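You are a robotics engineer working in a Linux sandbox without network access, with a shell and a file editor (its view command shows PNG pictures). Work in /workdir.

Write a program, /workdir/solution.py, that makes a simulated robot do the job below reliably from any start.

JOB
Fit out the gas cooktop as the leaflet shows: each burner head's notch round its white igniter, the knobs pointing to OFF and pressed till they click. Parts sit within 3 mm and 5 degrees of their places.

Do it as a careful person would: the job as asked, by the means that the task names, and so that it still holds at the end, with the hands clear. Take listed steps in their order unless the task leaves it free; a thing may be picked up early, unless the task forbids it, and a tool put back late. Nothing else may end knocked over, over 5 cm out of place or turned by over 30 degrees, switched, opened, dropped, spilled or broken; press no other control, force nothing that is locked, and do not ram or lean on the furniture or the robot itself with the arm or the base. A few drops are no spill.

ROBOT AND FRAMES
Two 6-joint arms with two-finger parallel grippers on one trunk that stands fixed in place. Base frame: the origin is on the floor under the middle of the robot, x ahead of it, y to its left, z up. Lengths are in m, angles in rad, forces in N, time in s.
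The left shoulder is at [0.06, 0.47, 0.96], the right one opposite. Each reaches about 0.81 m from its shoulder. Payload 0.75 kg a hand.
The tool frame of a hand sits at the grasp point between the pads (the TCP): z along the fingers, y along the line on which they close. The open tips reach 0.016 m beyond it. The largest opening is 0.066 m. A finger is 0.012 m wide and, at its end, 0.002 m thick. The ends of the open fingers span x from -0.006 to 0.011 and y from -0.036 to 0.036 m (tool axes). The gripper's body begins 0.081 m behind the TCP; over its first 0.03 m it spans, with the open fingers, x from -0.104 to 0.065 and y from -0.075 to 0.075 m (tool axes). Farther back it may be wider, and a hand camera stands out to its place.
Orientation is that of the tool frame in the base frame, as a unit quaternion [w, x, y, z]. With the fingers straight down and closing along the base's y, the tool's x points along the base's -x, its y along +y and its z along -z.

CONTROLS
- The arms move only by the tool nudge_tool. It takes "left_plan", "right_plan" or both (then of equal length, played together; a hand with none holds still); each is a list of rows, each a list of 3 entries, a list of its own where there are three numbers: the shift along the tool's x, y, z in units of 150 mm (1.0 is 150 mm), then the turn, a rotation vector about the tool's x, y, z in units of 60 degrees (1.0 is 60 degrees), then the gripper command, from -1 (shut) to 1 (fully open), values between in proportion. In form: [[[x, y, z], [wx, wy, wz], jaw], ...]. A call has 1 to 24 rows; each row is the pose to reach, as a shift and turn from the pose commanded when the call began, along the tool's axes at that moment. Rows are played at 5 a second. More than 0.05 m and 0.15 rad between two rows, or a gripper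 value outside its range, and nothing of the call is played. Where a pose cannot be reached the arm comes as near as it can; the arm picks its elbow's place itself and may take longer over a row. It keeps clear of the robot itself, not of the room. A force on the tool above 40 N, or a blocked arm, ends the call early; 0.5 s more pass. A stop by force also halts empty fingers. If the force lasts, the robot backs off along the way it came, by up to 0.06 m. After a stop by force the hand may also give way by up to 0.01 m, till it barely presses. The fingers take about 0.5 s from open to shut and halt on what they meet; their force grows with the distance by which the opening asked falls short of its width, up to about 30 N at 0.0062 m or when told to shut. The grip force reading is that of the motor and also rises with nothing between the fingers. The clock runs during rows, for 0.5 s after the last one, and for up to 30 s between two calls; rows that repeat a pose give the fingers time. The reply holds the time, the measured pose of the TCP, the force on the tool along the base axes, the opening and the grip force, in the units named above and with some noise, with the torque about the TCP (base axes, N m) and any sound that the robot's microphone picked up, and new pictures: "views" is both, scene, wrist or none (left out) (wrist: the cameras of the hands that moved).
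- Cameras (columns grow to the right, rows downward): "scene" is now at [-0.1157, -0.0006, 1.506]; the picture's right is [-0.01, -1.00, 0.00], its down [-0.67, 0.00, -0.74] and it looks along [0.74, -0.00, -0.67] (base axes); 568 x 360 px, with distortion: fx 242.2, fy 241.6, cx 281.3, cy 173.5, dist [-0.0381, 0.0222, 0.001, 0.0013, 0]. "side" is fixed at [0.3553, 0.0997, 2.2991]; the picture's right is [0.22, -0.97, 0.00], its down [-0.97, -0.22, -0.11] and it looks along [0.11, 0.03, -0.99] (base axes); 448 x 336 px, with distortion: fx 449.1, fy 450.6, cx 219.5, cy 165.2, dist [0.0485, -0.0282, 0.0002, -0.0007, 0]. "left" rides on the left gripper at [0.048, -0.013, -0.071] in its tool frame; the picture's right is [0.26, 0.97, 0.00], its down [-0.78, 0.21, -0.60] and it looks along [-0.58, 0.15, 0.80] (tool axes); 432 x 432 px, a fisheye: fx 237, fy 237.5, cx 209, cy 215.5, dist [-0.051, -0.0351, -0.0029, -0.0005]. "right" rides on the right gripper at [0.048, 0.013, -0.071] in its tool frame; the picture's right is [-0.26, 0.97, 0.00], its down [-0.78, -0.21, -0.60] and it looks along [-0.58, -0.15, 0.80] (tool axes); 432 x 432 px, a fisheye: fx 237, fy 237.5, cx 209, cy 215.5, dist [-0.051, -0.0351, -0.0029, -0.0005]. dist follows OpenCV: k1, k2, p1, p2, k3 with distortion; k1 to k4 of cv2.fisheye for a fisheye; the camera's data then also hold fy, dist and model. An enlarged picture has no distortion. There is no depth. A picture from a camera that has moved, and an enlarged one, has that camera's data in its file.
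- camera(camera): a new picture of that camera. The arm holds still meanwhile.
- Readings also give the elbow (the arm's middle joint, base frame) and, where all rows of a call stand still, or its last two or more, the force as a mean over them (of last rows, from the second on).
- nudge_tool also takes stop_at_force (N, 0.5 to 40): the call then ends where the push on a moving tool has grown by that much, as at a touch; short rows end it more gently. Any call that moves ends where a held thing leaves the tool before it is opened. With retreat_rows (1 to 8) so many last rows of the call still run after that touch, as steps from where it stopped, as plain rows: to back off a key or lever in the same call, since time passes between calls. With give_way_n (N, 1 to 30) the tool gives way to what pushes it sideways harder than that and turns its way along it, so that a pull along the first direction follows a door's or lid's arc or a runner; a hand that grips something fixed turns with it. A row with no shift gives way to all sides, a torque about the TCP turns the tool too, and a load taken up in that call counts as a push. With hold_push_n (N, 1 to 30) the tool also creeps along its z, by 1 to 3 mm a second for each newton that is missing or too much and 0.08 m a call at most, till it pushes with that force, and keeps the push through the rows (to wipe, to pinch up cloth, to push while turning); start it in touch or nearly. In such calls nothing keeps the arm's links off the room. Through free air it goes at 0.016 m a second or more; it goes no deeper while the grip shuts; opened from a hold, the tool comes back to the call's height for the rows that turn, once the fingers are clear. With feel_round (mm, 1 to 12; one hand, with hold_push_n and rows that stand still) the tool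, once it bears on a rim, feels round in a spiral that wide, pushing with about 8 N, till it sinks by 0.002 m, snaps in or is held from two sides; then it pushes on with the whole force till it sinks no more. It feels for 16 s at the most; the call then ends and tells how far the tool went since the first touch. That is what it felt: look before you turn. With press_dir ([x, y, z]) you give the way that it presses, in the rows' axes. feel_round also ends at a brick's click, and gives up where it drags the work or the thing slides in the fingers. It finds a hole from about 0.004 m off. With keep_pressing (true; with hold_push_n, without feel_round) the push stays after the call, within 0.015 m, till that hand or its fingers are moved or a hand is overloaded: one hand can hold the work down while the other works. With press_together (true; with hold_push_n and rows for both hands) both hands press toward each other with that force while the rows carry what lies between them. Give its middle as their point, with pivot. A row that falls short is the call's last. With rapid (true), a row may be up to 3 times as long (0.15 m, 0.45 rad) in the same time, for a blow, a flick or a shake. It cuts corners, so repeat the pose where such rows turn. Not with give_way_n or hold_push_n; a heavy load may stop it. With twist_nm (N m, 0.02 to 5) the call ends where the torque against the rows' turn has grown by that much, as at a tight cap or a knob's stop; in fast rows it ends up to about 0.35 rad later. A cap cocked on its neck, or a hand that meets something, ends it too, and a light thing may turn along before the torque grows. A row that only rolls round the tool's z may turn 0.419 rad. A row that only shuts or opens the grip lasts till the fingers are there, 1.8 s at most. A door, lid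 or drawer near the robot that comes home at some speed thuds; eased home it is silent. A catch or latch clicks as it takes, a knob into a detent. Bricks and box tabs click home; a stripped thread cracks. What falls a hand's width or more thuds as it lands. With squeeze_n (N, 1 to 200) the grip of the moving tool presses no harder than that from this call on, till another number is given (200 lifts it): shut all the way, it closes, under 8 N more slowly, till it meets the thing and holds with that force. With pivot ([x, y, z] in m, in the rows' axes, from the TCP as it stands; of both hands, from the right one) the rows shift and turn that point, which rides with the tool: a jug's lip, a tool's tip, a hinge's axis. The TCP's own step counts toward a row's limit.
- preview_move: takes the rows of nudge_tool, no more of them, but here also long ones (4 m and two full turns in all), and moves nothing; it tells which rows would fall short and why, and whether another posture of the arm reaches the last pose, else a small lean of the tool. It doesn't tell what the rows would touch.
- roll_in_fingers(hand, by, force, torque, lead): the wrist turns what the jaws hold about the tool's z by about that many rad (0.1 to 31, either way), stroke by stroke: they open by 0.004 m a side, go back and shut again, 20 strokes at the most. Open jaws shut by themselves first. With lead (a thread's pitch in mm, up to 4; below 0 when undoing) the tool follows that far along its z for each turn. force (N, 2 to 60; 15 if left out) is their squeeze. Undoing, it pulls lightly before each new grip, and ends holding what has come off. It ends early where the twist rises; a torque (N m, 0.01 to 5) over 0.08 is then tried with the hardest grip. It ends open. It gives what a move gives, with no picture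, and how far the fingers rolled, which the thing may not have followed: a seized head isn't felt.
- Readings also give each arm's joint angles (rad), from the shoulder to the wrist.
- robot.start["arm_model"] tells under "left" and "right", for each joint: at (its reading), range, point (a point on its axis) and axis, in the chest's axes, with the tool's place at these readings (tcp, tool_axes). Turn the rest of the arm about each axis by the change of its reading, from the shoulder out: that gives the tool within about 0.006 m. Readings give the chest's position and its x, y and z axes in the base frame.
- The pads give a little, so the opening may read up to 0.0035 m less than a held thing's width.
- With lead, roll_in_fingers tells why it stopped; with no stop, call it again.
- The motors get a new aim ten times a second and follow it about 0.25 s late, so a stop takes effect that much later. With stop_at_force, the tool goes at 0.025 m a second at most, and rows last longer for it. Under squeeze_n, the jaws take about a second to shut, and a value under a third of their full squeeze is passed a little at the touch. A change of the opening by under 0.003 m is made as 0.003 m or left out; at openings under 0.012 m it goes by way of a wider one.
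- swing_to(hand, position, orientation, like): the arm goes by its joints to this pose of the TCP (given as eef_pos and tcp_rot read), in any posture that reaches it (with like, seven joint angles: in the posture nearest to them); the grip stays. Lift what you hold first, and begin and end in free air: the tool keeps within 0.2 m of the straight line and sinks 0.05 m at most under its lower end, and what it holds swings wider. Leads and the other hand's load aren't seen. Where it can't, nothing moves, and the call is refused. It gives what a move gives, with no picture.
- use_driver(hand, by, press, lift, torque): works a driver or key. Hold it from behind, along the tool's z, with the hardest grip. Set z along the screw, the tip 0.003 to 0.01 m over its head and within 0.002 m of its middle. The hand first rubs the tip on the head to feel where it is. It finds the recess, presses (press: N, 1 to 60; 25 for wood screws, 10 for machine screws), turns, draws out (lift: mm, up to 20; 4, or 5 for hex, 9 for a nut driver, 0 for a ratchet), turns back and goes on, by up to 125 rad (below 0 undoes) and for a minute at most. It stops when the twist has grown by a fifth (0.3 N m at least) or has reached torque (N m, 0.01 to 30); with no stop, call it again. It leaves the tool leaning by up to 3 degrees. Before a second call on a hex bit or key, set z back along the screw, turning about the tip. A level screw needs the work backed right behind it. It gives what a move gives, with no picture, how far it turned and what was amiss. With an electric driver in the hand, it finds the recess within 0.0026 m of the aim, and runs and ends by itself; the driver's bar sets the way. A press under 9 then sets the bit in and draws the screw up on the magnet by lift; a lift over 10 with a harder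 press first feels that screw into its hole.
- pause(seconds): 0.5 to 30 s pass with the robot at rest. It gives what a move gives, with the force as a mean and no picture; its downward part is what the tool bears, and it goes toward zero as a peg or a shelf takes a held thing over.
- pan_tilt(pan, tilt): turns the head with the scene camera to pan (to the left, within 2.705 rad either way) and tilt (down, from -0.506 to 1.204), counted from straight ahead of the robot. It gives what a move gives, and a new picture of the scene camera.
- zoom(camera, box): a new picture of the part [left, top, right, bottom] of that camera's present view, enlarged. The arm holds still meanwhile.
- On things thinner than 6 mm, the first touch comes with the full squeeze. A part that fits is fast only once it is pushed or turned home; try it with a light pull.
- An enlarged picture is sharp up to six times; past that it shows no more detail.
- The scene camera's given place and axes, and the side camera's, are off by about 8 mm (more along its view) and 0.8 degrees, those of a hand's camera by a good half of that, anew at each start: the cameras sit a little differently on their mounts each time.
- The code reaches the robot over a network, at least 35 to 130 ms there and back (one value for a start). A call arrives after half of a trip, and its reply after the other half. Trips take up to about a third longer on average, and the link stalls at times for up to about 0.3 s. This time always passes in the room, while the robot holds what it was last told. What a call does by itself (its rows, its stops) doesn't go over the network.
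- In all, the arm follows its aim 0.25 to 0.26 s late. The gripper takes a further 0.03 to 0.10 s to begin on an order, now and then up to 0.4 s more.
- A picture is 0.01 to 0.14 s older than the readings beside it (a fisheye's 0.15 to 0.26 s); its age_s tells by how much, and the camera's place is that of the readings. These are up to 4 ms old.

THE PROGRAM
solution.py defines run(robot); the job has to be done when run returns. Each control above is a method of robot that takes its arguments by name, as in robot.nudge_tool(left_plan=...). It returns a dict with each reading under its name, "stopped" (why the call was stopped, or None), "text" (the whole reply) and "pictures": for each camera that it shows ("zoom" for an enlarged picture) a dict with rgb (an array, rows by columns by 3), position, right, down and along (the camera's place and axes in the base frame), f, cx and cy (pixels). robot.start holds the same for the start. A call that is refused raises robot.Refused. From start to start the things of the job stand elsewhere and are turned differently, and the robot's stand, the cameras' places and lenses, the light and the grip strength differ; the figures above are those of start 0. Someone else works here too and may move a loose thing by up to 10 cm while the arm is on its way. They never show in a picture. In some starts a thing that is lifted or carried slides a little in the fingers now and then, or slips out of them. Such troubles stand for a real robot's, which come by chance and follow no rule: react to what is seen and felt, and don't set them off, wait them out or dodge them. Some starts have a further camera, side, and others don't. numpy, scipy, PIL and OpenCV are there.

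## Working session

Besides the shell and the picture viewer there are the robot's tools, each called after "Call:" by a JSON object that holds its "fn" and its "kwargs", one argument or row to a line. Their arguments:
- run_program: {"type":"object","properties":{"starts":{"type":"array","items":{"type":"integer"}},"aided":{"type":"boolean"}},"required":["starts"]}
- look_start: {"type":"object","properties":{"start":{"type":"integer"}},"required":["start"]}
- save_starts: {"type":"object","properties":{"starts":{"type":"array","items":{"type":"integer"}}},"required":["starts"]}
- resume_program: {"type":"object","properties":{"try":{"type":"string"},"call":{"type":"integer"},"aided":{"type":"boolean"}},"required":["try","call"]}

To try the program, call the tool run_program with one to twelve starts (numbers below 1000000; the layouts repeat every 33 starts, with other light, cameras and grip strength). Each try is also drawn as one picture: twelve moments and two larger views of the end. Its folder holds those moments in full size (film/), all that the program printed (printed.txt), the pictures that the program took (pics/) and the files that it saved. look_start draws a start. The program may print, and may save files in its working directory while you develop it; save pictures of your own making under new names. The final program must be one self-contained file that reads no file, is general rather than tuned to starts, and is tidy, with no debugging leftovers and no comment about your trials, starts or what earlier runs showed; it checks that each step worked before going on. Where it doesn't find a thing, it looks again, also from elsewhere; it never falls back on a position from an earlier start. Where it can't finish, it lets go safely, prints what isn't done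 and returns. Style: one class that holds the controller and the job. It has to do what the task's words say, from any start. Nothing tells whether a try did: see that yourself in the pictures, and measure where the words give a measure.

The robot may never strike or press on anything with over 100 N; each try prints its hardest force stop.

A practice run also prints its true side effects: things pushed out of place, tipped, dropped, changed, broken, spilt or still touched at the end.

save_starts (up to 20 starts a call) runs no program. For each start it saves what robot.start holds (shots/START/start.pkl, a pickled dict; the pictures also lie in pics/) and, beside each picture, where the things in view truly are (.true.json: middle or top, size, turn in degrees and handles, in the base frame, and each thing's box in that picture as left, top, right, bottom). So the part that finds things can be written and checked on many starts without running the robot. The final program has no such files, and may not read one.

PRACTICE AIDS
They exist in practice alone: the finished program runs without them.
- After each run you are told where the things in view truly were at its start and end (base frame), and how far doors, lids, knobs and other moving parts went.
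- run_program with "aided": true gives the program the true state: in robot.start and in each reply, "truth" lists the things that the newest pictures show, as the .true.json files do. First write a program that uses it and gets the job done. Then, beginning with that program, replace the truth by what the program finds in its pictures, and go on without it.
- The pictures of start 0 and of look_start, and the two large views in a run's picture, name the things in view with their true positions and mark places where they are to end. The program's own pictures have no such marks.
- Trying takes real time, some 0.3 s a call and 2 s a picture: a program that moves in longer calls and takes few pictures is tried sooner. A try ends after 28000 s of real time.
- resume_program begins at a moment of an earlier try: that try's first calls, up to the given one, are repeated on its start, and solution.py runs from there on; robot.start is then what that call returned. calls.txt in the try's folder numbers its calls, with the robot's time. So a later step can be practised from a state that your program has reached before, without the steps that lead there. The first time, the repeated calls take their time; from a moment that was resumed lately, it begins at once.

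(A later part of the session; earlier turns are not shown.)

Call:
{"fn": "run_program", "kwargs": {
  "starts": [54,87,70,115,58,45],
  "aided": true
}}

```text
start 54: the program ran to its end; ended at 1202 s after 733 calls; force stops 0; side effects: none; picture: runs/045_start54/film.png
truly, at the start (base frame, m): gas cooktop middle [0.642, 0.091, 0.777], turned 96.0 degrees; drip ring middle [0.476, 0.639, 0.747], turned -151.0 degrees; large burner head middle [0.426, -0.046, 0.752], turned 23.0 degrees; large burner cap middle [0.399, 0.271, 0.747], turned -90.0 degrees; burner grate middle [0.769, 0.503, 0.765], turned -23.0 degrees; knob bezel middle [0.535, 0.453, 0.744], turned -66.0 degrees; drip ring middle [0.503, -0.302, 0.747], turned -166.0 degrees; small burner head middle [0.439, 0.394, 0.752], turned 131.0 degrees; small burner cap middle [0.41, 0.053, 0.747], turned 165.0 degrees; burner grate middle [0.747, -0.277, 0.765], turned 65.0 degrees; knob bezel middle [0.431, -0.162, 0.744], turned -94.0 degrees; control knob middle [0.382, 0.154, 0.752], turned -91.0 degrees; control knob middle [0.444, 0.164, 0.752], turned 130.0 degrees
truly, at the end (base frame, m): gas cooktop middle [0.515, 0.149, 0.777], turned 110.0 degrees; drip ring middle [0.45, 0.25, 0.793], turned -146.0 degrees; large burner head middle [0.53, 0.028, 0.804], turned 110.0 degrees; large burner cap middle [0.531, 0.028, 0.817], turned -177.0 degrees; burner grate middle [0.448, 0.249, 0.811], turned -160.0 degrees; knob bezel middle [0.459, 0.432, 0.744], turned -47.0 degrees; drip ring middle [0.532, 0.03, 0.793], turned -71.0 degrees; small burner head middle [0.449, 0.25, 0.804], turned 110.0 degrees; small burner cap middle [0.45, 0.249, 0.817], turned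 -161.0 degrees; burner grate middle [0.528, 0.028, 0.811], turned 110.0 degrees; knob bezel middle [0.632, 0.141, 0.795], turned -69.0 degrees; control knob middle [0.448, 0.534, 0.752], turned -106.0 degrees; control knob middle [0.471, 0.662, 0.752], turned -125.0 degrees
['a hand camera does not show the cooktop', 'stopped in row 1 (left hand): the held thing left the tool; ', 'the bezel is not where it was', 'the cooktop is not where it was', 'the cooktop is not where it was', 'the cooktop is not where it was', 'the cooktop is not where it was', 'Not fitted: bezel, knob, knob']

start 87: the program ran to its end; ended at 1089 s after 682 calls; force stops 0; side effects: none; picture: runs/045_start87/film.png
truly, at the start (base frame, m): gas cooktop middle [0.642, 0.091, 0.777], turned 96.0 degrees; drip ring middle [0.476, 0.639, 0.747], turned -151.0 degrees; large burner head middle [0.426, -0.046, 0.752], turned 23.0 degrees; large burner cap middle [0.399, 0.271, 0.747], turned -90.0 degrees; burner grate middle [0.769, 0.503, 0.765], turned -23.0 degrees; knob bezel middle [0.535, 0.453, 0.744], turned -66.0 degrees; drip ring middle [0.503, -0.302, 0.747], turned -166.0 degrees; small burner head middle [0.439, 0.394, 0.752], turned 131.0 degrees; small burner cap middle [0.41, 0.053, 0.747], turned 165.0 degrees; burner grate middle [0.747, -0.277, 0.765], turned 65.0 degrees; knob bezel middle [0.431, -0.162, 0.744], turned -94.0 degrees; control knob middle [0.382, 0.154, 0.752], turned -91.0 degrees; control knob middle [0.444, 0.164, 0.752], turned 130.0 degrees
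truly, at the end (base frame, m): gas cooktop middle [0.628, 0.123, 0.777], turned 91.0 degrees; drip ring middle [0.597, 0.24, 0.793], turned -164.0 degrees; large burner head middle [0.602, 0.005, 0.804], turned 90.0 degrees; large burner cap middle [0.601, 0.005, 0.817], turned 146.0 degrees; burner grate middle [0.597, 0.24, 0.811], turned 1.0 degrees; knob bezel middle [0.727, 0.17, 0.79], turned -155.0 degrees; drip ring middle [0.604, 0.005, 0.793], turned 146.0 degrees; small burner head middle [0.598, 0.24, 0.804], turned 91.0 degrees; small burner cap middle [0.598, 0.239, 0.817], turned 167.0 degrees; burner grate middle [0.601, 0.005, 0.811], turned 91.0 degrees; knob bezel middle [0.729, 0.08, 0.79], turned 146.0 degrees; control knob middle [0.729, 0.08, 0.807], turned 90.0 degrees; control knob middle [0.728, 0.17, 0.807], turned 91.0 degrees
['the large burner head is not where it was', 'the knob is out of reach', 'the knob is out of reach', 'the knob is out of reach', 'the knob is out of reach', 'Not fitted: knob']

start 70: the program ran to its end; ended at 492 s after 266 calls; force stops 0; side effects: none; picture: runs/045_start70/film.png
truly, at the start (base frame, m): gas cooktop middle [0.583, 0.192, 0.777], turned 91.0 degrees; drip ring middle [0.448, 0.655, 0.747], turned -23.0 degrees; large burner head middle [0.362, -0.035, 0.752], turned -76.0 degrees; large burner cap middle [0.375, 0.272, 0.747], turned -90.0 degrees; burner grate middle [0.67, 0.581, 0.765], turned 79.0 degrees; knob bezel middle [0.329, 0.518, 0.744], turned -84.0 degrees; drip ring middle [0.44, -0.309, 0.747], turned 35.0 degrees; small burner head middle [0.357, 0.364, 0.752], turned 140.0 degrees; small burner cap middle [0.375, 0.048, 0.747], turned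 -90.0 degrees; burner grate middle [0.684, -0.255, 0.765], turned -112.0 degrees; knob bezel middle [0.417, -0.117, 0.744], turned 110.0 degrees; control knob middle [0.377, 0.179, 0.752], turned -4.0 degrees; control knob middle [0.346, 0.116, 0.752], turned 99.0 degrees
truly, at the end (base frame, m): gas cooktop middle [0.584, 0.192, 0.777], turned 91.0 degrees; drip ring middle [0.553, 0.31, 0.793], turned -84.0 degrees; large burner head middle [0.558, 0.074, 0.804], turned 91.0 degrees; large burner cap middle [0.436, 0.199, 0.747], turned -144.0 degrees; burner grate middle [0.67, 0.581, 0.765], turned 79.0 degrees; knob bezel middle [0.329, 0.518, 0.744], turned -84.0 degrees; drip ring middle [0.559, 0.074, 0.793], turned 135.0 degrees; small burner head middle [0.553, 0.309, 0.804], turned 91.0 degrees; small burner cap middle [0.553, 0.308, 0.817], turned -57.0 degrees; burner grate middle [0.684, -0.255, 0.765], turned -112.0 degrees; knob bezel middle [0.417, -0.117, 0.744], turned 110.0 degrees; control knob middle [0.328, 0.159, 0.752], turned -51.0 degrees; control knob middle [0.346, 0.116, 0.752], turned 99.0 degrees
['the drip ring is not where it was', 'stopped in row 20 (left hand): the held thing left the tool;', 'the large burner cap is not where it was', 'the large burner cap is out of reach', 'the large burner cap is not where it was', 'the large burner cap is not to be seen', 'the large burner cap is not where it was', 'the large burner cap is not where it was', 'Not fitted: large burner cap, grate, grate, bezel, bezel, kn']

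start 115: the program ran to its end; ended at 1307 s after 812 calls; force stops 0; side effects: none; picture: runs/045_start115/film.png
truly, at the start (base frame, m): gas cooktop middle [0.632, 0.104, 0.777], turned 96.0 degrees; drip ring middle [0.516, 0.622, 0.747], turned -52.0 degrees; large burner head middle [0.398, -0.106, 0.752], turned 0.0 degrees; large burner cap middle [0.416, 0.231, 0.747], turned -82.0 degrees; burner grate middle [0.785, 0.496, 0.765], turned 120.0 degrees; knob bezel middle [0.412, 0.356, 0.744], turned 148.0 degrees; drip ring middle [0.47, -0.331, 0.747], turned -95.0 degrees; small burner head middle [0.598, 0.455, 0.752], turned -157.0 degrees; small burner cap middle [0.424, 0.012, 0.747], turned -88.0 degrees; burner grate middle [0.726, -0.305, 0.765], turned -137.0 degrees; knob bezel middle [0.398, -0.205, 0.744], turned -90.0 degrees; control knob middle [0.401, 0.139, 0.752], turned 149.0 degrees; control knob middle [0.425, 0.076, 0.752], turned 20.0 degrees
truly, at the end (base frame, m): gas cooktop middle [0.625, 0.125, 0.777], turned 90.0 degrees; drip ring middle [0.596, 0.242, 0.793], turned -72.0 degrees; large burner head middle [0.596, 0.007, 0.804], turned 91.0 degrees; large burner cap middle [0.597, 0.007, 0.817], turned 147.0 degrees; burner grate middle [0.596, 0.243, 0.811], turned -90.0 degrees; knob bezel middle [0.724, 0.17, 0.79], turned 56.0 degrees; drip ring middle [0.598, 0.007, 0.793], turned -9.0 degrees; small burner head middle [0.596, 0.243, 0.804], turned 91.0 degrees; small burner cap middle [0.596, 0.242, 0.817], turned -104.0 degrees; burner grate middle [0.595, 0.007, 0.811], turned 180.0 degrees; knob bezel middle [0.724, 0.08, 0.79], turned -32.0 degrees; control knob middle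 [0.725, 0.08, 0.807], turned 89.0 degrees; control knob middle [0.725, 0.17, 0.807], turned 90.0 degrees
['stopped in row 1 (left hand): the held thing left the tool; ', 'the large burner cap is not where it was', 'the grate does not show in the fingers', 'The cooktop is fitted out.']

start 58: the program ran to its end; ended at 1084 s after 650 calls; force stops 0; side effects: none; picture: runs/045_start58/film.png
truly, at the start (base frame, m): gas cooktop middle [0.623, 0.122, 0.777], turned -93.0 degrees; drip ring middle [0.463, 0.572, 0.747], turned -107.0 degrees; large burner head middle [0.418, -0.142, 0.752], turned -7.0 degrees; large burner cap middle [0.608, 0.427, 0.747], turned -87.0 degrees; burner grate middle [0.775, 0.521, 0.765], turned 88.0 degrees; knob bezel middle [0.491, 0.445, 0.744], turned -110.0 degrees; drip ring middle [0.462, -0.318, 0.747], turned -147.0 degrees; small burner head middle [0.421, 0.286, 0.752], turned 132.0 degrees; small burner cap middle [0.412, -0.042, 0.747], turned -95.0 degrees; burner grate middle [0.674, -0.288, 0.765], turned 67.0 degrees; knob bezel middle [0.505, -0.164, 0.744], turned 45.0 degrees; control knob middle [0.429, 0.148, 0.752], turned 153.0 degrees; control knob middle [0.414, 0.06, 0.752], turned 7.0 degrees
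truly, at the end (base frame, m): gas cooktop middle [0.622, 0.125, 0.777], turned -91.0 degrees; drip ring middle [0.652, 0.243, 0.793], turned -76.0 degrees; large burner head middle [0.652, 0.242, 0.804], turned -92.0 degrees; large burner cap middle [0.653, 0.242, 0.817], turned -113.0 degrees; burner grate middle [0.653, 0.241, 0.811], turned 89.0 degrees; knob bezel middle [0.523, 0.173, 0.79], turned -157.0 degrees; drip ring middle [0.647, 0.007, 0.793], turned -19.0 degrees; small burner head middle [0.647, 0.007, 0.804], turned -90.0 degrees; small burner cap middle [0.646, 0.007, 0.817], turned -80.0 degrees; burner grate middle [0.646, 0.008, 0.811], turned -91.0 degrees; knob bezel middle [0.521, 0.083, 0.79], turned 74.0 degrees; control knob middle [0.523, 0.172, 0.807], turned -93.0 degrees; control knob middle [0.521, 0.082, 0.807], turned -91.0 degrees
['the drip ring is not where it was', 'stopped in row 6 (left hand): the held thing left the tool; ', 'stopped in row 12 (left hand): the held thing left the tool;', 'The cooktop is fitted out.']

start 45: the program ran to its end; ended at 730 s after 452 calls; force stops 0; side effects: none; picture: runs/045_start45/film.png
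truly, at the start (base frame, m): gas cooktop middle [0.592, 0.201, 0.777], turned -88.0 degrees; drip ring middle [0.468, 0.587, 0.747], turned -78.0 degrees; large burner head middle [0.376, -0.022, 0.752], turned 11.0 degrees; large burner cap middle [0.36, 0.271, 0.747], turned -90.0 degrees; burner grate middle [0.779, 0.584, 0.765], turned 28.0 degrees; knob bezel middle [0.364, 0.468, 0.744], turned -100.0 degrees; drip ring middle [0.466, -0.39, 0.747], turned -87.0 degrees; small burner head middle [0.395, 0.37, 0.752], turned 151.0 degrees; small burner cap middle [0.354, -0.12, 0.747], turned -110.0 degrees; burner grate middle [0.682, -0.225, 0.765], turned 151.0 degrees; knob bezel middle [0.517, -0.161, 0.744], turned -52.0 degrees; control knob middle [0.385, 0.171, 0.752], turned -76.0 degrees; control knob middle [0.383, 0.099, 0.752], turned -119.0 degrees
truly, at the end (base frame, m): gas cooktop middle [0.567, 0.214, 0.777], turned -94.0 degrees; drip ring middle [0.603, 0.329, 0.793], turned -84.0 degrees; large burner head middle [0.602, 0.329, 0.804], turned -94.0 degrees; large burner cap middle [0.602, 0.329, 0.817], turned 42.0 degrees; burner grate middle [0.602, 0.33, 0.811], turned -3.0 degrees; knob bezel middle [0.469, 0.265, 0.79], turned -117.0 degrees; drip ring middle [0.589, 0.093, 0.793], turned 33.0 degrees; small burner head middle [0.588, 0.095, 0.804], turned -93.0 degrees; small burner cap middle [0.589, 0.095, 0.817], turned -82.0 degrees; burner grate middle [0.588, 0.094, 0.811], turned -94.0 degrees; knob bezel middle [0.464, 0.175, 0.79], turned 5.0 degrees; control knob middle [0.47, 0.265, 0.807], turned -93.0 degrees; control knob middle [0.464, 0.175, 0.807], turned -93.0 degrees
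['The cooktop is fitted out.']
```

```bash
cd /workdir; ls runs | tail -12; wc -l src/*.py
```

```text
044_start20
044_start21
044_start22
044_start23
044_start24
044_start25
045_start115
045_start45
045_start54
045_start58
045_start70
045_start87
  171 src/a_geom.py
  223 src/b_vision.py
  198 src/c_parts.py
  166 src/d_move.py
  399 src/e_see.py
  127 src/f_plan.py
  294 src/g_handle.py
  164 src/h_job.py
 1742 total
```

```bash
cd /workdir; cat runs/045_start54/printed.txt | tail -30; grep -E "PLAN|PRINT|STOP|SURVEY|FOUND|INSPECT|INSERT|MARK|END|HOB" runs/045_start54/log.txt | cut -c1-200 | tail -70
```

```text
['a hand camera does not show the cooktop', 'stopped in row 1 (left hand): the held thing left the tool; ', 'the bezel is not where it was', 'the cooktop is not where it was', 'the cooktop is not where it was', 'the cooktop is not where it was', 'the cooktop is not where it was', 'Not fitted: bezel, knob, knob']
=== MARK 358 over t 598.7 cpu 60
=== MARK 358  t 598.7 cpu 60
361 INSPECT large burner cap ok [-1.2 1.2 0.3 | 0.2 0.0 0.0] TRUE (-1.9 -0.8 -0.0 tilt 0 yaw 0)
363 INSPECT small burner cap BAD [0.2 -1.9 0.7 | -2.2 8.0 0.5] TRUE (-1.1 0.9 -0.0 tilt 0 yaw 0)
365 INSPECT small burner cap ok [1.6 -2.3 0.0 | -0.0 0.0 0.0] TRUE (-1.1 0.9 -0.0 tilt 0 yaw 0)
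=== MARK 365  t 612.2 cpu 60
PLAN 7 grate left lean 17 cost 65.8 slide [769.6 512.8 740.4] [679.8 507.4 740.4]
=== MARK 377  t 630.9 cpu 60
PLAN 7 grate left lean 35 cost 3.4 seat [682.  506.3 739.8] [452.7 256.1 786.6]
395 INSERT grate True [0.5 -0.2 0.5 | 0.4 -0.0 -0.2] TRUE (1.7 0.8 0.5 tilt 0 yaw 0)
400 INSPECT grate ok [1.2 -1.5 -1.5 | -0.0 -0.1 0.1] TRUE (1.7 0.8 -0.5 tilt 0 yaw 0)
=== MARK 400  t 663.2 cpu 61
PLAN 6 grate right lean 30 cost 88.7 slide [ 757.1 -267.   740.6] [ 656.3 -296.3  740.6]
=== MARK 414  t 692.2 cpu 62
PLAN 6 grate right lean 45 cost 25.7 pass_over [ 659.3 -295.9  742.7] [460.    0.  841.6]
=== MARK 427  t 714.7 cpu 62
PLAN 6 grate left lean 40 cost 2.9 seat [456.1  -0.1 879.4] [535.9  35.9 786.6]
450 INSERT grate True [0.3 0.1 -0.1 | -0.1 0.0 -0.2] TRUE (-0.1 -0.4 0.5 tilt 0 yaw 0)
455 INSPECT grate ok [0.1 -0.2 -0.0 | -0.1 0.0 -0.3] TRUE (-0.1 -0.4 -0.5 tilt 0 yaw 0)
=== MARK 455  t 755.8 cpu 64
PLAN 9 bezel left lean 9 cost 1.9 seat [536.7 460.6 740.6] [598.4 234.3 786.6]
470 INSERT bezel True [0.0 -0.5 1.7 | -0.2 -0.2 -0.1] TRUE (0.5 0.3 1.0 tilt 3 yaw 0)
475 INSPECT bezel ok [0.5 -0.4 0.3 | -0.0 -0.1 -0.0] TRUE (0.2 -0.7 0.0 tilt 0 yaw 0)
=== MARK 475  t 783.0 cpu 64
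PLAN 8 bezel right lean 17 cost 14.1 put_down [ 439.8 -156.1  740.6] [420.  -50.  740.6]
=== MARK 497  t 821.2 cpu 65
PLAN 8 bezel left lean 24 cost 10.1 seat [420.  -50.  740.6] [630.7 150.  786.6]
511 STOP stopped in row 1 (left hand): the held thing left the tool; the commanded pose is now the measured one
PRINT Setback: stopped in row 1 (left hand): the held thing left the tool; the commanded pose is now the measured one
519 FOUND bezel (array([416.7, -47.5, 740.6]), 0) [(np.float64(1.19), 417, -48, 741), (np.float64(0.57), 471, 660, 741), (np.float64(0.57), 463, 669, 741), (np.float64(0.55), 450, 533, 741)] TRUE [([0
519 SURVEY [-0.3 -0.1 0.0 | 0.0 0.0 -0.1] missing []
=== MARK 519 over t 855.1 cpu 70
522 INSPECT grate ok [0.0 -0.4 -1.0 | -0.1 0.0 -0.1] TRUE (-0.1 -0.4 -0.5 tilt 0 yaw 0)
524 INSPECT grate ok [0.2 -1.2 -0.8 | -0.0 -0.1 -0.0] TRUE (1.7 0.8 -0.5 tilt 0 yaw 0)
526 INSPECT bezel ok [0.0 -0.0 0.0 | 0.0 -0.0 -0.0] TRUE (0.2 -0.7 0.0 tilt 0 yaw 0)
=== MARK 526  t 874.6 cpu 71
PLAN 8 bezel left lean 24 cost 9.8 seat [416.7 -47.5 740.6] [630.8 149.7 786.6]
553 INSERT bezel False [4.0 0.1 5.0 | -0.5 -0.8 0.2] TRUE (-4.6 1.5 5.0 tilt 10 yaw 0)
570 INSERT bezel False [8.8 -0.3 11.6 | -1.2 -1.5 0.7] TRUE (-8.0 3.8 11.0 tilt 1 yaw 0)
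588 INSERT bezel False [8.9 1.8 11.7 | -1.3 -1.0 1.0] TRUE (-8.7 1.9 12.0 tilt 1 yaw 0)
605 INSERT bezel False [8.5 0.7 13.6 | -1.3 -1.0 1.3] TRUE (-8.3 2.9 13.0 tilt 1 yaw 0)
622 INSERT bezel False [8.3 0.3 16.4 | -1.4 -2.0 0.4] TRUE (-7.1 3.5 16.0 tilt 3 yaw 0)
643 INSERT bezel False [9.2 1.0 14.9 | -0.8 -1.4 1.3] TRUE (-9.3 3.2 15.0 tilt 1 yaw 0)
=== MARK 647  t 1059.8 cpu 75
PLAN 8 bezel left lean 24 cost 8.1 seat [639.8 150.3 801.6] [630.9 150.9 786.6]
PRINT Setback: the bezel is not where it was
656 FOUND bezel False [(np.float64(0.58), 471, 660, 741), (np.float64(0.56), 463, 669, 741), (np.float64(0.56), 442, 542, 741), (np.float64(0.54), 449, 533, 741)] TRUE [([0.594, 0.225, 0.79], 0), ([0.
656 SURVEY [-0.6 -1.6 0.0 | 0.0 0.0 0.0] missing ['bezel']
=== MARK 656 over t 1069.4 cpu 80
659 FOUND bezel (array([597.8, 231.6, 791.6]), 0) [(np.float64(1.12), 598, 232, 792), (np.float64(0.71), 575, 71, 826), (np.float64(0.52), 592, 84, 839), (np.float64(0.51), 556, 61, 834)] TRUE [([0.59
=== MARK 659  t 1081.3 cpu 81
PLAN 8 bezel left lean 30 cost 10.7 seat [597.8 231.6 791.6] [630.3 149.4 786.6]
PRINT Setback: the cooktop is not where it was
691 SURVEY [-0.0 0.0 0.0 | 0.0 0.0 -0.0] missing []
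=== MARK 691 over t 1130.0 cpu 85
694 INSPECT grate ok [-0.2 1.5 -1.1 | -0.2 -0.1 0.0] TRUE (1.2 0.1 -0.5 tilt 0 yaw 0)
696 INSPECT grate ok [0.4 -1.2 -0.8 | -0.0 -0.1 -0.0] TRUE (0.8 1.1 -0.5 tilt 0 yaw 0)
PRINT Setback: the cooktop is not where it was
705 SURVEY [0.1 0.3 0.0 | 0.0 0.0 -0.1] missing []
=== MARK 705 over t 1153.8 cpu 89
708 INSPECT grate ok [-0.1 1.5 -0.9 | -0.1 -0.0 -0.1] TRUE (1.2 0.1 -0.5 tilt 0 yaw 0)
710 INSPECT grate ok [0.3 -1.1 -0.8 | -0.1 -0.1 -0.1] TRUE (0.8 1.1 -0.5 tilt 0 yaw 0)
PRINT Setback: the cooktop is not where it was
719 SURVEY [0.0 0.7 0.0 | 0.0 0.0 -0.2] missing []
=== MARK 719 over t 1177.4 cpu 94
722 INSPECT grate ok [-0.2 1.5 -1.0 | -0.1 0.0 -0.0] TRUE (1.2 0.1 -0.5 tilt 0 yaw 0)
724 INSPECT grate ok [0.5 -1.2 -0.8 | -0.0 -0.0 -0.0] TRUE (0.8 1.1 -0.5 tilt 0 yaw 0)
PRINT Setback: the cooktop is not where it was
PRINT Not fitted: bezel, knob, knob
END ['(-3.3 -0.4 0.0 tilt 0 yaw 0)', '(-1.5 0.9 0.0 tilt 0 yaw 0)', '(-0.7 0.8 0.0 tilt 0 yaw 0)', '(-0.5 0.5 0.0 tilt 0 yaw 0)', '(-2.5 0.5 -0.0 tilt 0 yaw 0)', '(-1.7 2.2 -0.0 tilt 0 yaw 0)', '(1.2 
```

```bash
cd /workdir; cat src/a_geom.py src/b_vision.py
```

```text
"""Fits out a two-burner gas cooktop: drip rings, heads, caps, grates, bezels, knobs."""
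from types import SimpleNamespace as Record

import cv2
import numpy as np
from scipy.optimize import least_squares, linear_sum_assignment
from scipy.spatial import Delaunay
from scipy.spatial.transform import Rotation

MM = 1e-3
DEG = np.pi / 180
HANDS = ('left', 'right')
MAX_MOVES, MAX_SETBACKS = 100, 14


# ---------------------------------------------------------------- poses (4 x 4, also in stacks)

def shift(x=0.0, y=0.0, z=0.0):
    x, y, z = np.broadcast_arrays(x, y, z)
    T = np.tile(np.eye(4), x.shape + (1, 1))
    T[..., 0, 3], T[..., 1, 3], T[..., 2, 3] = x, y, z
    return T


def turn(axis, angle):
    i, j = {'x': (1, 2), 'y': (2, 0), 'z': (0, 1)}[axis]
    T = np.tile(np.eye(4), np.shape(angle) + (1, 1))
    T[..., i, i] = T[..., j, j] = np.cos(angle)
    T[..., j, i] = np.sin(angle)
    T[..., i, j] = -np.sin(angle)
    return T


def flat(x, y, z, yaw):
    return shift(x, y, z) @ turn('z', yaw)


def twist(v):
    """Pose from a shift and a rotation vector."""
    T = shift(*v[:3])
    T[:3, :3] = Rotation.from_rotvec(v[3:]).as_matrix()
    return T


def untwist(T):
    return np.r_[T[:3, 3], Rotation.from_matrix(T[:3, :3]).as_rotvec()]


def gap(A, B):
    """Shift and rotation vector, in the base axes, that lead from pose B to pose A."""
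    return np.r_[A[:3, 3] - B[:3, 3], Rotation.from_matrix(A[:3, :3] @ B[:3, :3].T).as_rotvec()]


def nudged(T, v):
    """T moved by a shift and turned in place by a rotation vector, both in the base axes."""
    out = twist(np.r_[0, 0, 0, v[3:]]) @ T
    out[:3, 3] = T[:3, 3] + v[:3]
    return out


def apply(T, points):
    return points @ np.swapaxes(T[..., :3, :3], -1, -2) + T[..., None, :3, 3]


def yaw_of(T):
    return np.arctan2(T[..., 1, 0] - T[..., 0, 1], T[..., 0, 0] + T[..., 1, 1])


def tilt_of(T):
    return np.arccos(np.clip(T[2, 2], -1, 1))


def wrap(angle, period=2 * np.pi):
    return (angle + period / 2) % period - period / 2


def grid(*axes):
    return np.stack(np.meshgrid(*axes, indexing='ij'), -1).reshape(-1, len(axes))


def span(half, step):
    return np.arange(-half, half + step / 2, step)


inv = np.linalg.inv
norm = np.linalg.norm
DOWN = np.diag([-1.0, 1.0, -1.0, 1.0])
TILTS = np.array([np.eye(4)] + [turn('z', azimuth) @ turn('y', angle) @ turn('z', -azimuth) for angle, azimuth
                                in grid([4, 9, 15, 22, 30], np.arange(0, 360, 30)) * DEG])


def aim(azimuth, lean, roll=0.0):
    """Tool orientation: fingers down, their tips swung by lean toward the azimuth."""
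    return turn('z', azimuth) @ turn('y', -np.asarray(lean)) @ DOWN @ turn('z', roll)


# ---------------------------------------------------------------- the arm

SHOULDER = {'left': np.array([0.06, 0.47, 0.96]), 'right': np.array([0.06, -0.47, 0.96])}
UPPER_ARM, FOREARM, HAND, CRANK = 0.3058, 0.3000, 0.1997, 0.1961
FLANGE = turn('y', -np.pi / 2) @ DOWN
JOINT_LOW = np.array([-1.7, -1.5, 0.42, -2.2, 0.28, -2.95])
JOINT_HIGH = np.array([1.7, 1.18, 2.85, 2.2, 2.1, 2.95])
JOINT_STOPS = np.array([-3.0, -1.8, 0.25, -3.0, 0.0, -3.04]), np.array([3.0, 1.215, 3.09, 3.0, 2.19, 3.04])
MAX_OPENING = 0.066
MAX_STRAIN = 0.97


def forward(hand, q):
    q = np.moveaxis(q, -1, 0)
    elbow = shift(*SHOULDER[hand]) @ turn('z', q[0]) @ turn('y', q[1] + CRANK - np.pi / 2) @ shift(UPPER_ARM)
    wrist = elbow @ turn('y', q[2] - CRANK) @ shift(FOREARM)
    return wrist @ turn('x', q[3]) @ turn('y', q[4]) @ turn('x', q[5]) @ FLANGE @ shift(z=HAND)


def inverse(hand, T):
    """Joint angles, elbow up; out of reach, the elbow's angle comes out below its limit."""
    w = T[..., :3, 3] - HAND * T[..., :3, 2] - SHOULDER[hand]
    azimuth, out = np.arctan2(w[..., 1], w[..., 0]), np.hypot(w[..., 0], w[..., 1])
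    cos = (out ** 2 + w[..., 2] ** 2 - UPPER_ARM ** 2 - FOREARM ** 2) / (2 * UPPER_ARM * FOREARM)
    bend = np.arccos(np.clip(cos, -1, 1))
    rise = np.arctan2(w[..., 2], out) + np.arctan2(FOREARM * np.sin(bend), UPPER_ARM + FOREARM * np.cos(bend))
    M = turn('y', rise - bend) @ turn('z', -azimuth) @ T @ FLANGE.T
    return np.stack([azimuth, np.pi / 2 - CRANK - rise, bend + CRANK, np.arctan2(M[..., 1, 0], -M[..., 2, 0]),
                     np.arccos(np.clip(M[..., 0, 0], -1, 1)), np.arctan2(M[..., 0, 1], M[..., 0, 2])], -1)


def joint_room(q):
    """Angle by which the tightest joint stays inside its limits."""
    return np.minimum(q - JOINT_LOW, JOINT_HIGH - q).min(-1)


def within_reach(hand, T):
    """The poses, drawn toward the shoulder as far as needed to leave the elbow a little bent."""
    w = T[..., :3, 3] - HAND * T[..., :3, 2] - SHOULDER[hand]
    out = np.hypot(w[..., 0], w[..., 1])
    share = np.minimum(np.sqrt(0.603 ** 2 - w[..., 2] ** 2) / out - 1, 0)
    return shift(w[..., 0] * share, w[..., 1] * share) @ T


def joint_lag(q, load):
    """Angles by which the joints sag under the arm's weight and a load (kg), and by which friction makes them trail."""
    upper, fore = UPPER_ARM * np.sin(q[1] + CRANK), FOREARM * np.sin(q[1] + q[2])
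    wrist = turn('y', q[1] + q[2] - np.pi / 2) @ turn('x', q[3])
    fingers = (wrist @ turn('y', q[4]))[:3, 0]
    out, weight = HAND * fingers[0], np.cross(fingers, [0, 0, -1])
    sag = np.array([0, 0.42 + 3.44 * upper + 0.28 * fore + 0.17 * out, -0.26 + 3.04 * fore + 0.51 * out,
                    0.33 * weight @ wrist[:3, 0], 0.44 * weight @ wrist[:3, 1] - 0.04, 0])
    reach = upper + fore + out
    sag += load * np.r_[0, 2.9 * reach, 1.6 * (fore + out), 1.6 * weight @ wrist[:3, :2], 0]
    friction = [max(0.48 - 0.47 * reach, 0.2), 1.55 * reach - 0.04, 0.25 + 0.55 * (fore + out), 0.19, 0.16, 0.25]
    return sag * DEG, np.array(friction) * DEG


def azimuth_of(hand, point):
    return np.arctan2(point[..., 1] - SHOULDER[hand][1], point[..., 0] - SHOULDER[hand][0])


def distance_of(hand, point):
    return norm(point[..., :2] - SHOULDER[hand][:2], axis=-1)


def toward_shoulder(hand, point):
    return np.r_[SHOULDER[hand][:2] - point[:2], 0] / distance_of(hand, point)


def shoulder_strain(hand, tools, loads, weight):
    """Share of its strength that the shoulder needs to lift the tool and a weight (kg) at these poses."""
    q = inverse(hand, tools)
    return (1.34 * UPPER_ARM * np.sin(q[..., 1] + CRANK) + 0.725 * FOREARM * np.sin(q[..., 1] + q[..., 2])
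            + 0.259 * distance_of(hand, tools[..., :3, 3]) + 0.72 * weight * distance_of(hand, loads[..., :3, 3]))


# ---------------------------------------------------------------- shapes
# A solid is an upright tube or box. An edge sample is a point, a tangent and the way it shows: always, or only
# where it is the outline, of something black or of something glossy.

CREASE, BLACK, GLOSSY = 0, 1, 2


def tube(inner, outer, low, high, x=0.0, y=0.0):
    return np.r_[0, np.array([x, y, inner, outer, low, high]) * MM]


def box(half_x, half_y, low, high, x=0.0, y=0.0):
    return np.r_[1, np.array([x, y, half_x, half_y, low, high]) * MM]


def circle(radius, z, x=0.0, y=0.0, count=48, shows=CREASE):
    a = (np.arange(count) + 0.5) * 2 * np.pi / count
    points = np.c_[x + radius * np.cos(a), y + radius * np.sin(a), np.full(count, z)] * MM
    return np.c_[points, -np.sin(a), np.cos(a), np.zeros(count), np.full(count, shows)]


def line(start, end, count, shows=CREASE):
    start, end = np.array(start) * MM, np.array(end) * MM
    points = start + (end - start) * (np.arange(count)[:, None] + 0.5) / count
    return np.c_[points, np.tile(np.r_[(end - start) / norm(end - start), shows], (count, 1))]


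def black_edges(solid, count):
    """Rims of a black tube, or the long edges of a black box."""
    x, y, a, b, low, high = solid[1:] / MM
    if not solid[0]:
        return np.vstack([circle(r, z, x, y, count, shows=BLACK) for r in (a, b) if r for z in (low, high)])
    along, across = (np.array([a, 0, 0]), np.array([0, b, 0]))[::1 if a > b else -1]
    middles = [np.array([x, y, z]) + side * across for side in (-1, 1) for z in (low, high)]
    return np.vstack([line(m - along, m + along, count, BLACK) for m in middles])


def flanks(radius, low, high, x=0.0, y=0.0, count=24, shows=BLACK):
    """Upright lines all round a cylinder, of which a view keeps those on its outline."""
    feet = circle(radius, low, x, y, count)[:, :3] / MM
    return np.vstack([line(foot, foot + [0, 0, high - low], 4, shows) for foot in feet])


def first_hit(solids, origin, rays):
    """Multiple of each ray at which it first meets one of the solids."""
    rays = np.where(np.abs(rays) < 1e-9, 1e-9, rays)
    square = rays[:, 0] ** 2 + rays[:, 1] ** 2

    def slab(axis, low, high):
        a, b = (low - origin[axis]) / rays[:, axis], (high - origin[axis]) / rays[:, axis]
        return np.minimum(a, b), np.maximum(a, b)

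    def cylinder(x, y, radius):
        middle = ((x - origin[0]) * rays[:, 0] + (y - origin[1]) * rays[:, 1]) / square
        half = middle ** 2 - ((origin[0] - x) ** 2 + (origin[1] - y) ** 2 - radius ** 2) / square
        root = np.sqrt(np.maximum(half, 0))
        return np.where(half > 0, middle - root, np.inf), np.where(half > 0, middle + root, -np.inf)

    nearest = np.full(len(rays), np.inf)
    for is_box, x, y, a, b, low, high in solids:
        enter, leave = slab(2, low, high)
        for lo, hi in [slab(0, x - a, x + a), slab(1, y - b, y + b)] if is_box else [cylinder(x, y, b)]:
            enter, leave = np.maximum(enter, lo), np.minimum(leave, hi)
        if a and not is_box:
            lo, hi = cylinder(x, y, a)
            enter = np.where((enter > lo) & (enter < hi), hi, enter)
        nearest = np.where((enter < leave) & (enter > 0), np.minimum(nearest, enter), nearest)
    return nearest


# ---------------------------------------------------------------- pictures

SEEN = 0.42  # share of a part's edges that has to be found for it to count as there


def camera_pose(picture):
    u, _, v = np.linalg.svd(np.array([picture['right'], picture['down'], picture['along']]).T)
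    T = shift(*picture['position'])
    T[:3, :3] = u @ v
    return T


def make_view(picture, pose):
    rgb = np.asarray(picture['rgb'], np.float32)
    view = Record(pose=pose, focal=np.array([picture['f'], picture.get('fy', picture['f'])]),
                  centre=np.array([picture['cx'], picture['cy']]),
                  fisheye=list(picture['dist']) if picture.get('model') == 'fisheye' else None,
                  image=cv2.GaussianBlur(rgb, (0, 0), 0.6), valid=np.zeros(rgb.shape[:2], np.uint8))
    view.log = np.log(cv2.GaussianBlur(rgb, (0, 0), 0.9) + 25)
    view.blue = view.log[..., 2] - view.log[..., :2].mean(2)
    view.brass, view.grey = view.blue < -0.5, view.blue > -0.28
    view.valid[4:-4, 4:-4] = 1
    if view.fisheye:
        rows, columns = np.indices(view.valid.shape)
        view.valid[np.hypot(columns - view.centre[0], rows - view.centre[1]) > 0.92 * view.focal[0]] = 0
    return view


def project(view, points):
    X = (points - view.pose[:3, 3]) @ view.pose[:3, :3]
    if not view.fisheye:
        return X[..., :2] / np.maximum(X[..., 2:], 1e-3) * view.focal + view.centre
    radius = np.maximum(norm(X[..., :2], axis=-1, keepdims=True), 1e-9)
    angle = np.arctan2(radius, X[..., 2:])
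    bent = angle * np.polyval(np.r_[view.fisheye[::-1], 1], np.minimum(angle, 1.2) ** 2)
    return X[..., :2] / radius * bent * view.focal + view.centre


def sample(image, pixels):
    """Nearest pixels of an image; places outside it take its border."""
    columns = np.clip(pixels[..., 0] + 0.5, 0, image.shape[1] - 1).astype(np.int32)
    rows = np.clip(pixels[..., 1] + 0.5, 0, image.shape[0] - 1).astype(np.int32)
    return image[rows, columns]


def image_normals(view, points, tangents):
    pixels = project(view, points)
    along = project(view, points + 1e-4 * tangents) - pixels
    return pixels, along[:, ::-1] * [-1, 1] / np.maximum(norm(along, axis=1, keepdims=True), 1e-9)


def visible_edges(view, shape, T, others=(), edges=None):
    """Edge samples of a shape at pose T that the view can show, each with the sign of the brightness step
    along its normal (0 if unknown). Others are pairs of solids and pose that may stand in the way."""
    edges = shape.edges if edges is None else edges
    points, tangents = apply(T, edges[:, :3]), edges[:, 3:6] @ T[:3, :3].T
    pixels, normals = image_normals(view, points, tangents)
    keep = sample(view.valid, pixels) > 0
    edges, points, tangents, pixels, normals = (a[keep] for a in (edges, points, tangents, pixels, normals))
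    eye = view.pose[:3, 3]
    side = np.cross(points - eye, tangents)
    side /= np.maximum(norm(side, axis=1, keepdims=True), 1e-12)
    gain = ((project(view, points + 1e-4 * side) - pixels) * normals).sum(1, keepdims=True) / 1e-4
    side /= np.where(np.abs(gain) < 1e-6, 1e-6, gain)

    def hits(solids, pose, offsets):
        rays = np.vstack([points - eye + k * side for k in offsets]) @ pose[:3, :3]
        return first_hit(solids, (eye - pose[:3, 3]) @ pose[:3, :3], rays).reshape(len(offsets), -1)

    keep = hits(shape.solids, T, (-0.2, 0.2)).max(0) > 0.995
    for solids, pose in others:
        keep &= hits(solids, pose, (-2.0, 2.0)).min(0) > 0.985
    far_back, back, front, far_front = hits(shape.outlined, T, (-1.5, -0.1, 0.1, 1.5)) < 3
    keep &= (edges[:, 6] == CREASE) | ((back != front) & (back == far_back) & (front == far_front))
    return np.c_[edges[:, :6], np.where(edges[:, 6] == BLACK, np.where(back, 1, -1), 0)][keep]


def find_steps(view, pixels, normals, signs, reach):
    """Offset along each normal to the brightness or colour step nearby, and the trust in it."""
    offsets = np.arange(-reach - 1.5, reach + 1.51, 0.5)
    spots = (pixels[:, None] + normals[:, None] * offsets[:, None]).astype(np.float32)
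    values = cv2.remap(view.image, spots[..., 0], spots[..., 1], cv2.INTER_CUBIC, borderMode=cv2.BORDER_REPLICATE)
    slope = (values[:, 4:] - values[:, :-4]) / 2
    size = np.where(signs[:, None] * slope.sum(2) < 0, 0, norm(slope, axis=2) / np.sqrt(3))
    before, here, after = size[:, :-2], size[:, 1:-1], size[:, 2:]
    offsets = offsets[3:-3]
    peaks = np.where((here >= before) & (here > after), here, 0)
    best = np.arange(len(pixels)), np.argmax(np.sqrt(peaks) * np.exp(-0.6 * (offsets / reach) ** 2), axis=1)
    bulge = np.minimum(before[best] - 2 * here[best] + after[best], -1e-6)
    fine = 0.5 * np.clip(0.5 * (before[best] - after[best]) / bulge, -1, 1)
    return offsets[best[1]] + fine, np.clip(peaks[best] / 4 - 1, 0, 1)


def track(view, choose_edges, start, prior, spread, reaches=(6, 4, 3, 2, 2), axes=np.eye(3), blur=1e-5):
    """Pose at which a shape's edges lie on the picture's. Spread is the prior's uncertainty, along and about the
    axes (rows, in the shape's frame); blur is the share by which rounded rims may seem wider or narrower.
    Support is the share of edge samples found within a pixel."""
    T, swell, fit = start, 0.0, Record(pose=start, support=0.0, count=0, weight=np.zeros((6, 6)))
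    stiffness = np.diag(1 / np.square([*spread, blur]))
    stiffness[:6, :6] = np.kron(np.eye(2), axes).T @ stiffness[:6, :6] @ np.kron(np.eye(2), axes)
    steps = np.array([twist(1e-5 * e) for e in np.eye(6)] + [np.diag([1 + 1e-5, 1 + 1e-5, 1, 1])])
    for index, reach in enumerate(reaches):
        if index % 2 == 0:
            edges = choose_edges(T)
        if len(edges) < 8:
            return fit
        points = edges[:, :3] * [1 + swell, 1 + swell, 1]
        pixels, normals = image_normals(view, apply(T, points), edges[:, 3:6] @ T[:3, :3].T)
        offsets, trust = find_steps(view, pixels, normals, edges[:, 6], reach)
        J = ((project(view, apply(T @ steps, points)) - pixels) * normals).sum(2).T / 1e-5
        drift, change = np.r_[untwist(inv(prior) @ T), swell], np.zeros(7)
        for scale in np.array([0.6, 0.4, 0.25, 0.25]) * reach:
            w = trust / (1 + ((offsets - J @ change) / scale) ** 2) ** 2
            w *= 4 / max(1.0, w.sum() / 40)
            weight = J.T @ (J * w[:, None])
            change = np.linalg.solve(weight + stiffness, J.T @ (w * offsets) - stiffness @ drift)
        T, swell = T @ twist(change[:6]), swell + change[6]
        found = (np.abs(offsets - J @ change) < 1.0) * trust
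        fit = Record(pose=T, support=found.mean(), count=found.sum(), weight=weight[:6, :6])
    return fit


def sweep(view, edges, poses, half_width, enough=0.7):
    """Mean contrast across the edges, for each of many poses of their shape."""
    edges = edges[np.abs(edges[:, 5]) < 0.5]
    if len(edges) < 4:
        return np.zeros(len(poses))
    edges = edges[np.linspace(0, len(edges) - 1, min(len(edges), 90)).astype(int)]
    across = np.c_[edges[:, 4], -edges[:, 3], np.zeros(len(edges))] * half_width
    scores = []
    for chunk in np.array_split(poses, len(poses) // 2000 + 1):
        a, b = (project(view, apply(chunk, edges[:, :3] + k * across)) for k in (-1, 1))
        step = sample(view.log, b) - sample(view.log, a)
        contrast = np.where(edges[:, 6] == 0, norm(step, axis=2), step.sum(2) * edges[:, 6] / np.sqrt(3))
        scores.append((np.clip(contrast / enough, -1, 1) * sample(view.valid, a)).mean(1))
    return np.concatenate(scores)


def colour_share(view, shape, poses):
    """Share of a shape's face that does not show in a wrong colour, for each pose."""
    pixels = project(view, apply(poses, shape.face))
    return (sample(view.brass if shape.brass else view.grey, pixels) | (sample(view.valid, pixels) == 0)).mean(-1)


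def best_turn(view, shape, T):
    """T turned so that the shape's mark lies on the picture's."""
    if shape.mark is None:
        return T
    poses = T @ turn('z', np.arange(0, 360, 3) * DEG)
    mark = np.c_[shape.mark[:, :6], np.zeros(len(shape.mark))]
    return poses[np.argmax(sweep(view, mark, poses, 0.0015, 2.0))]
```

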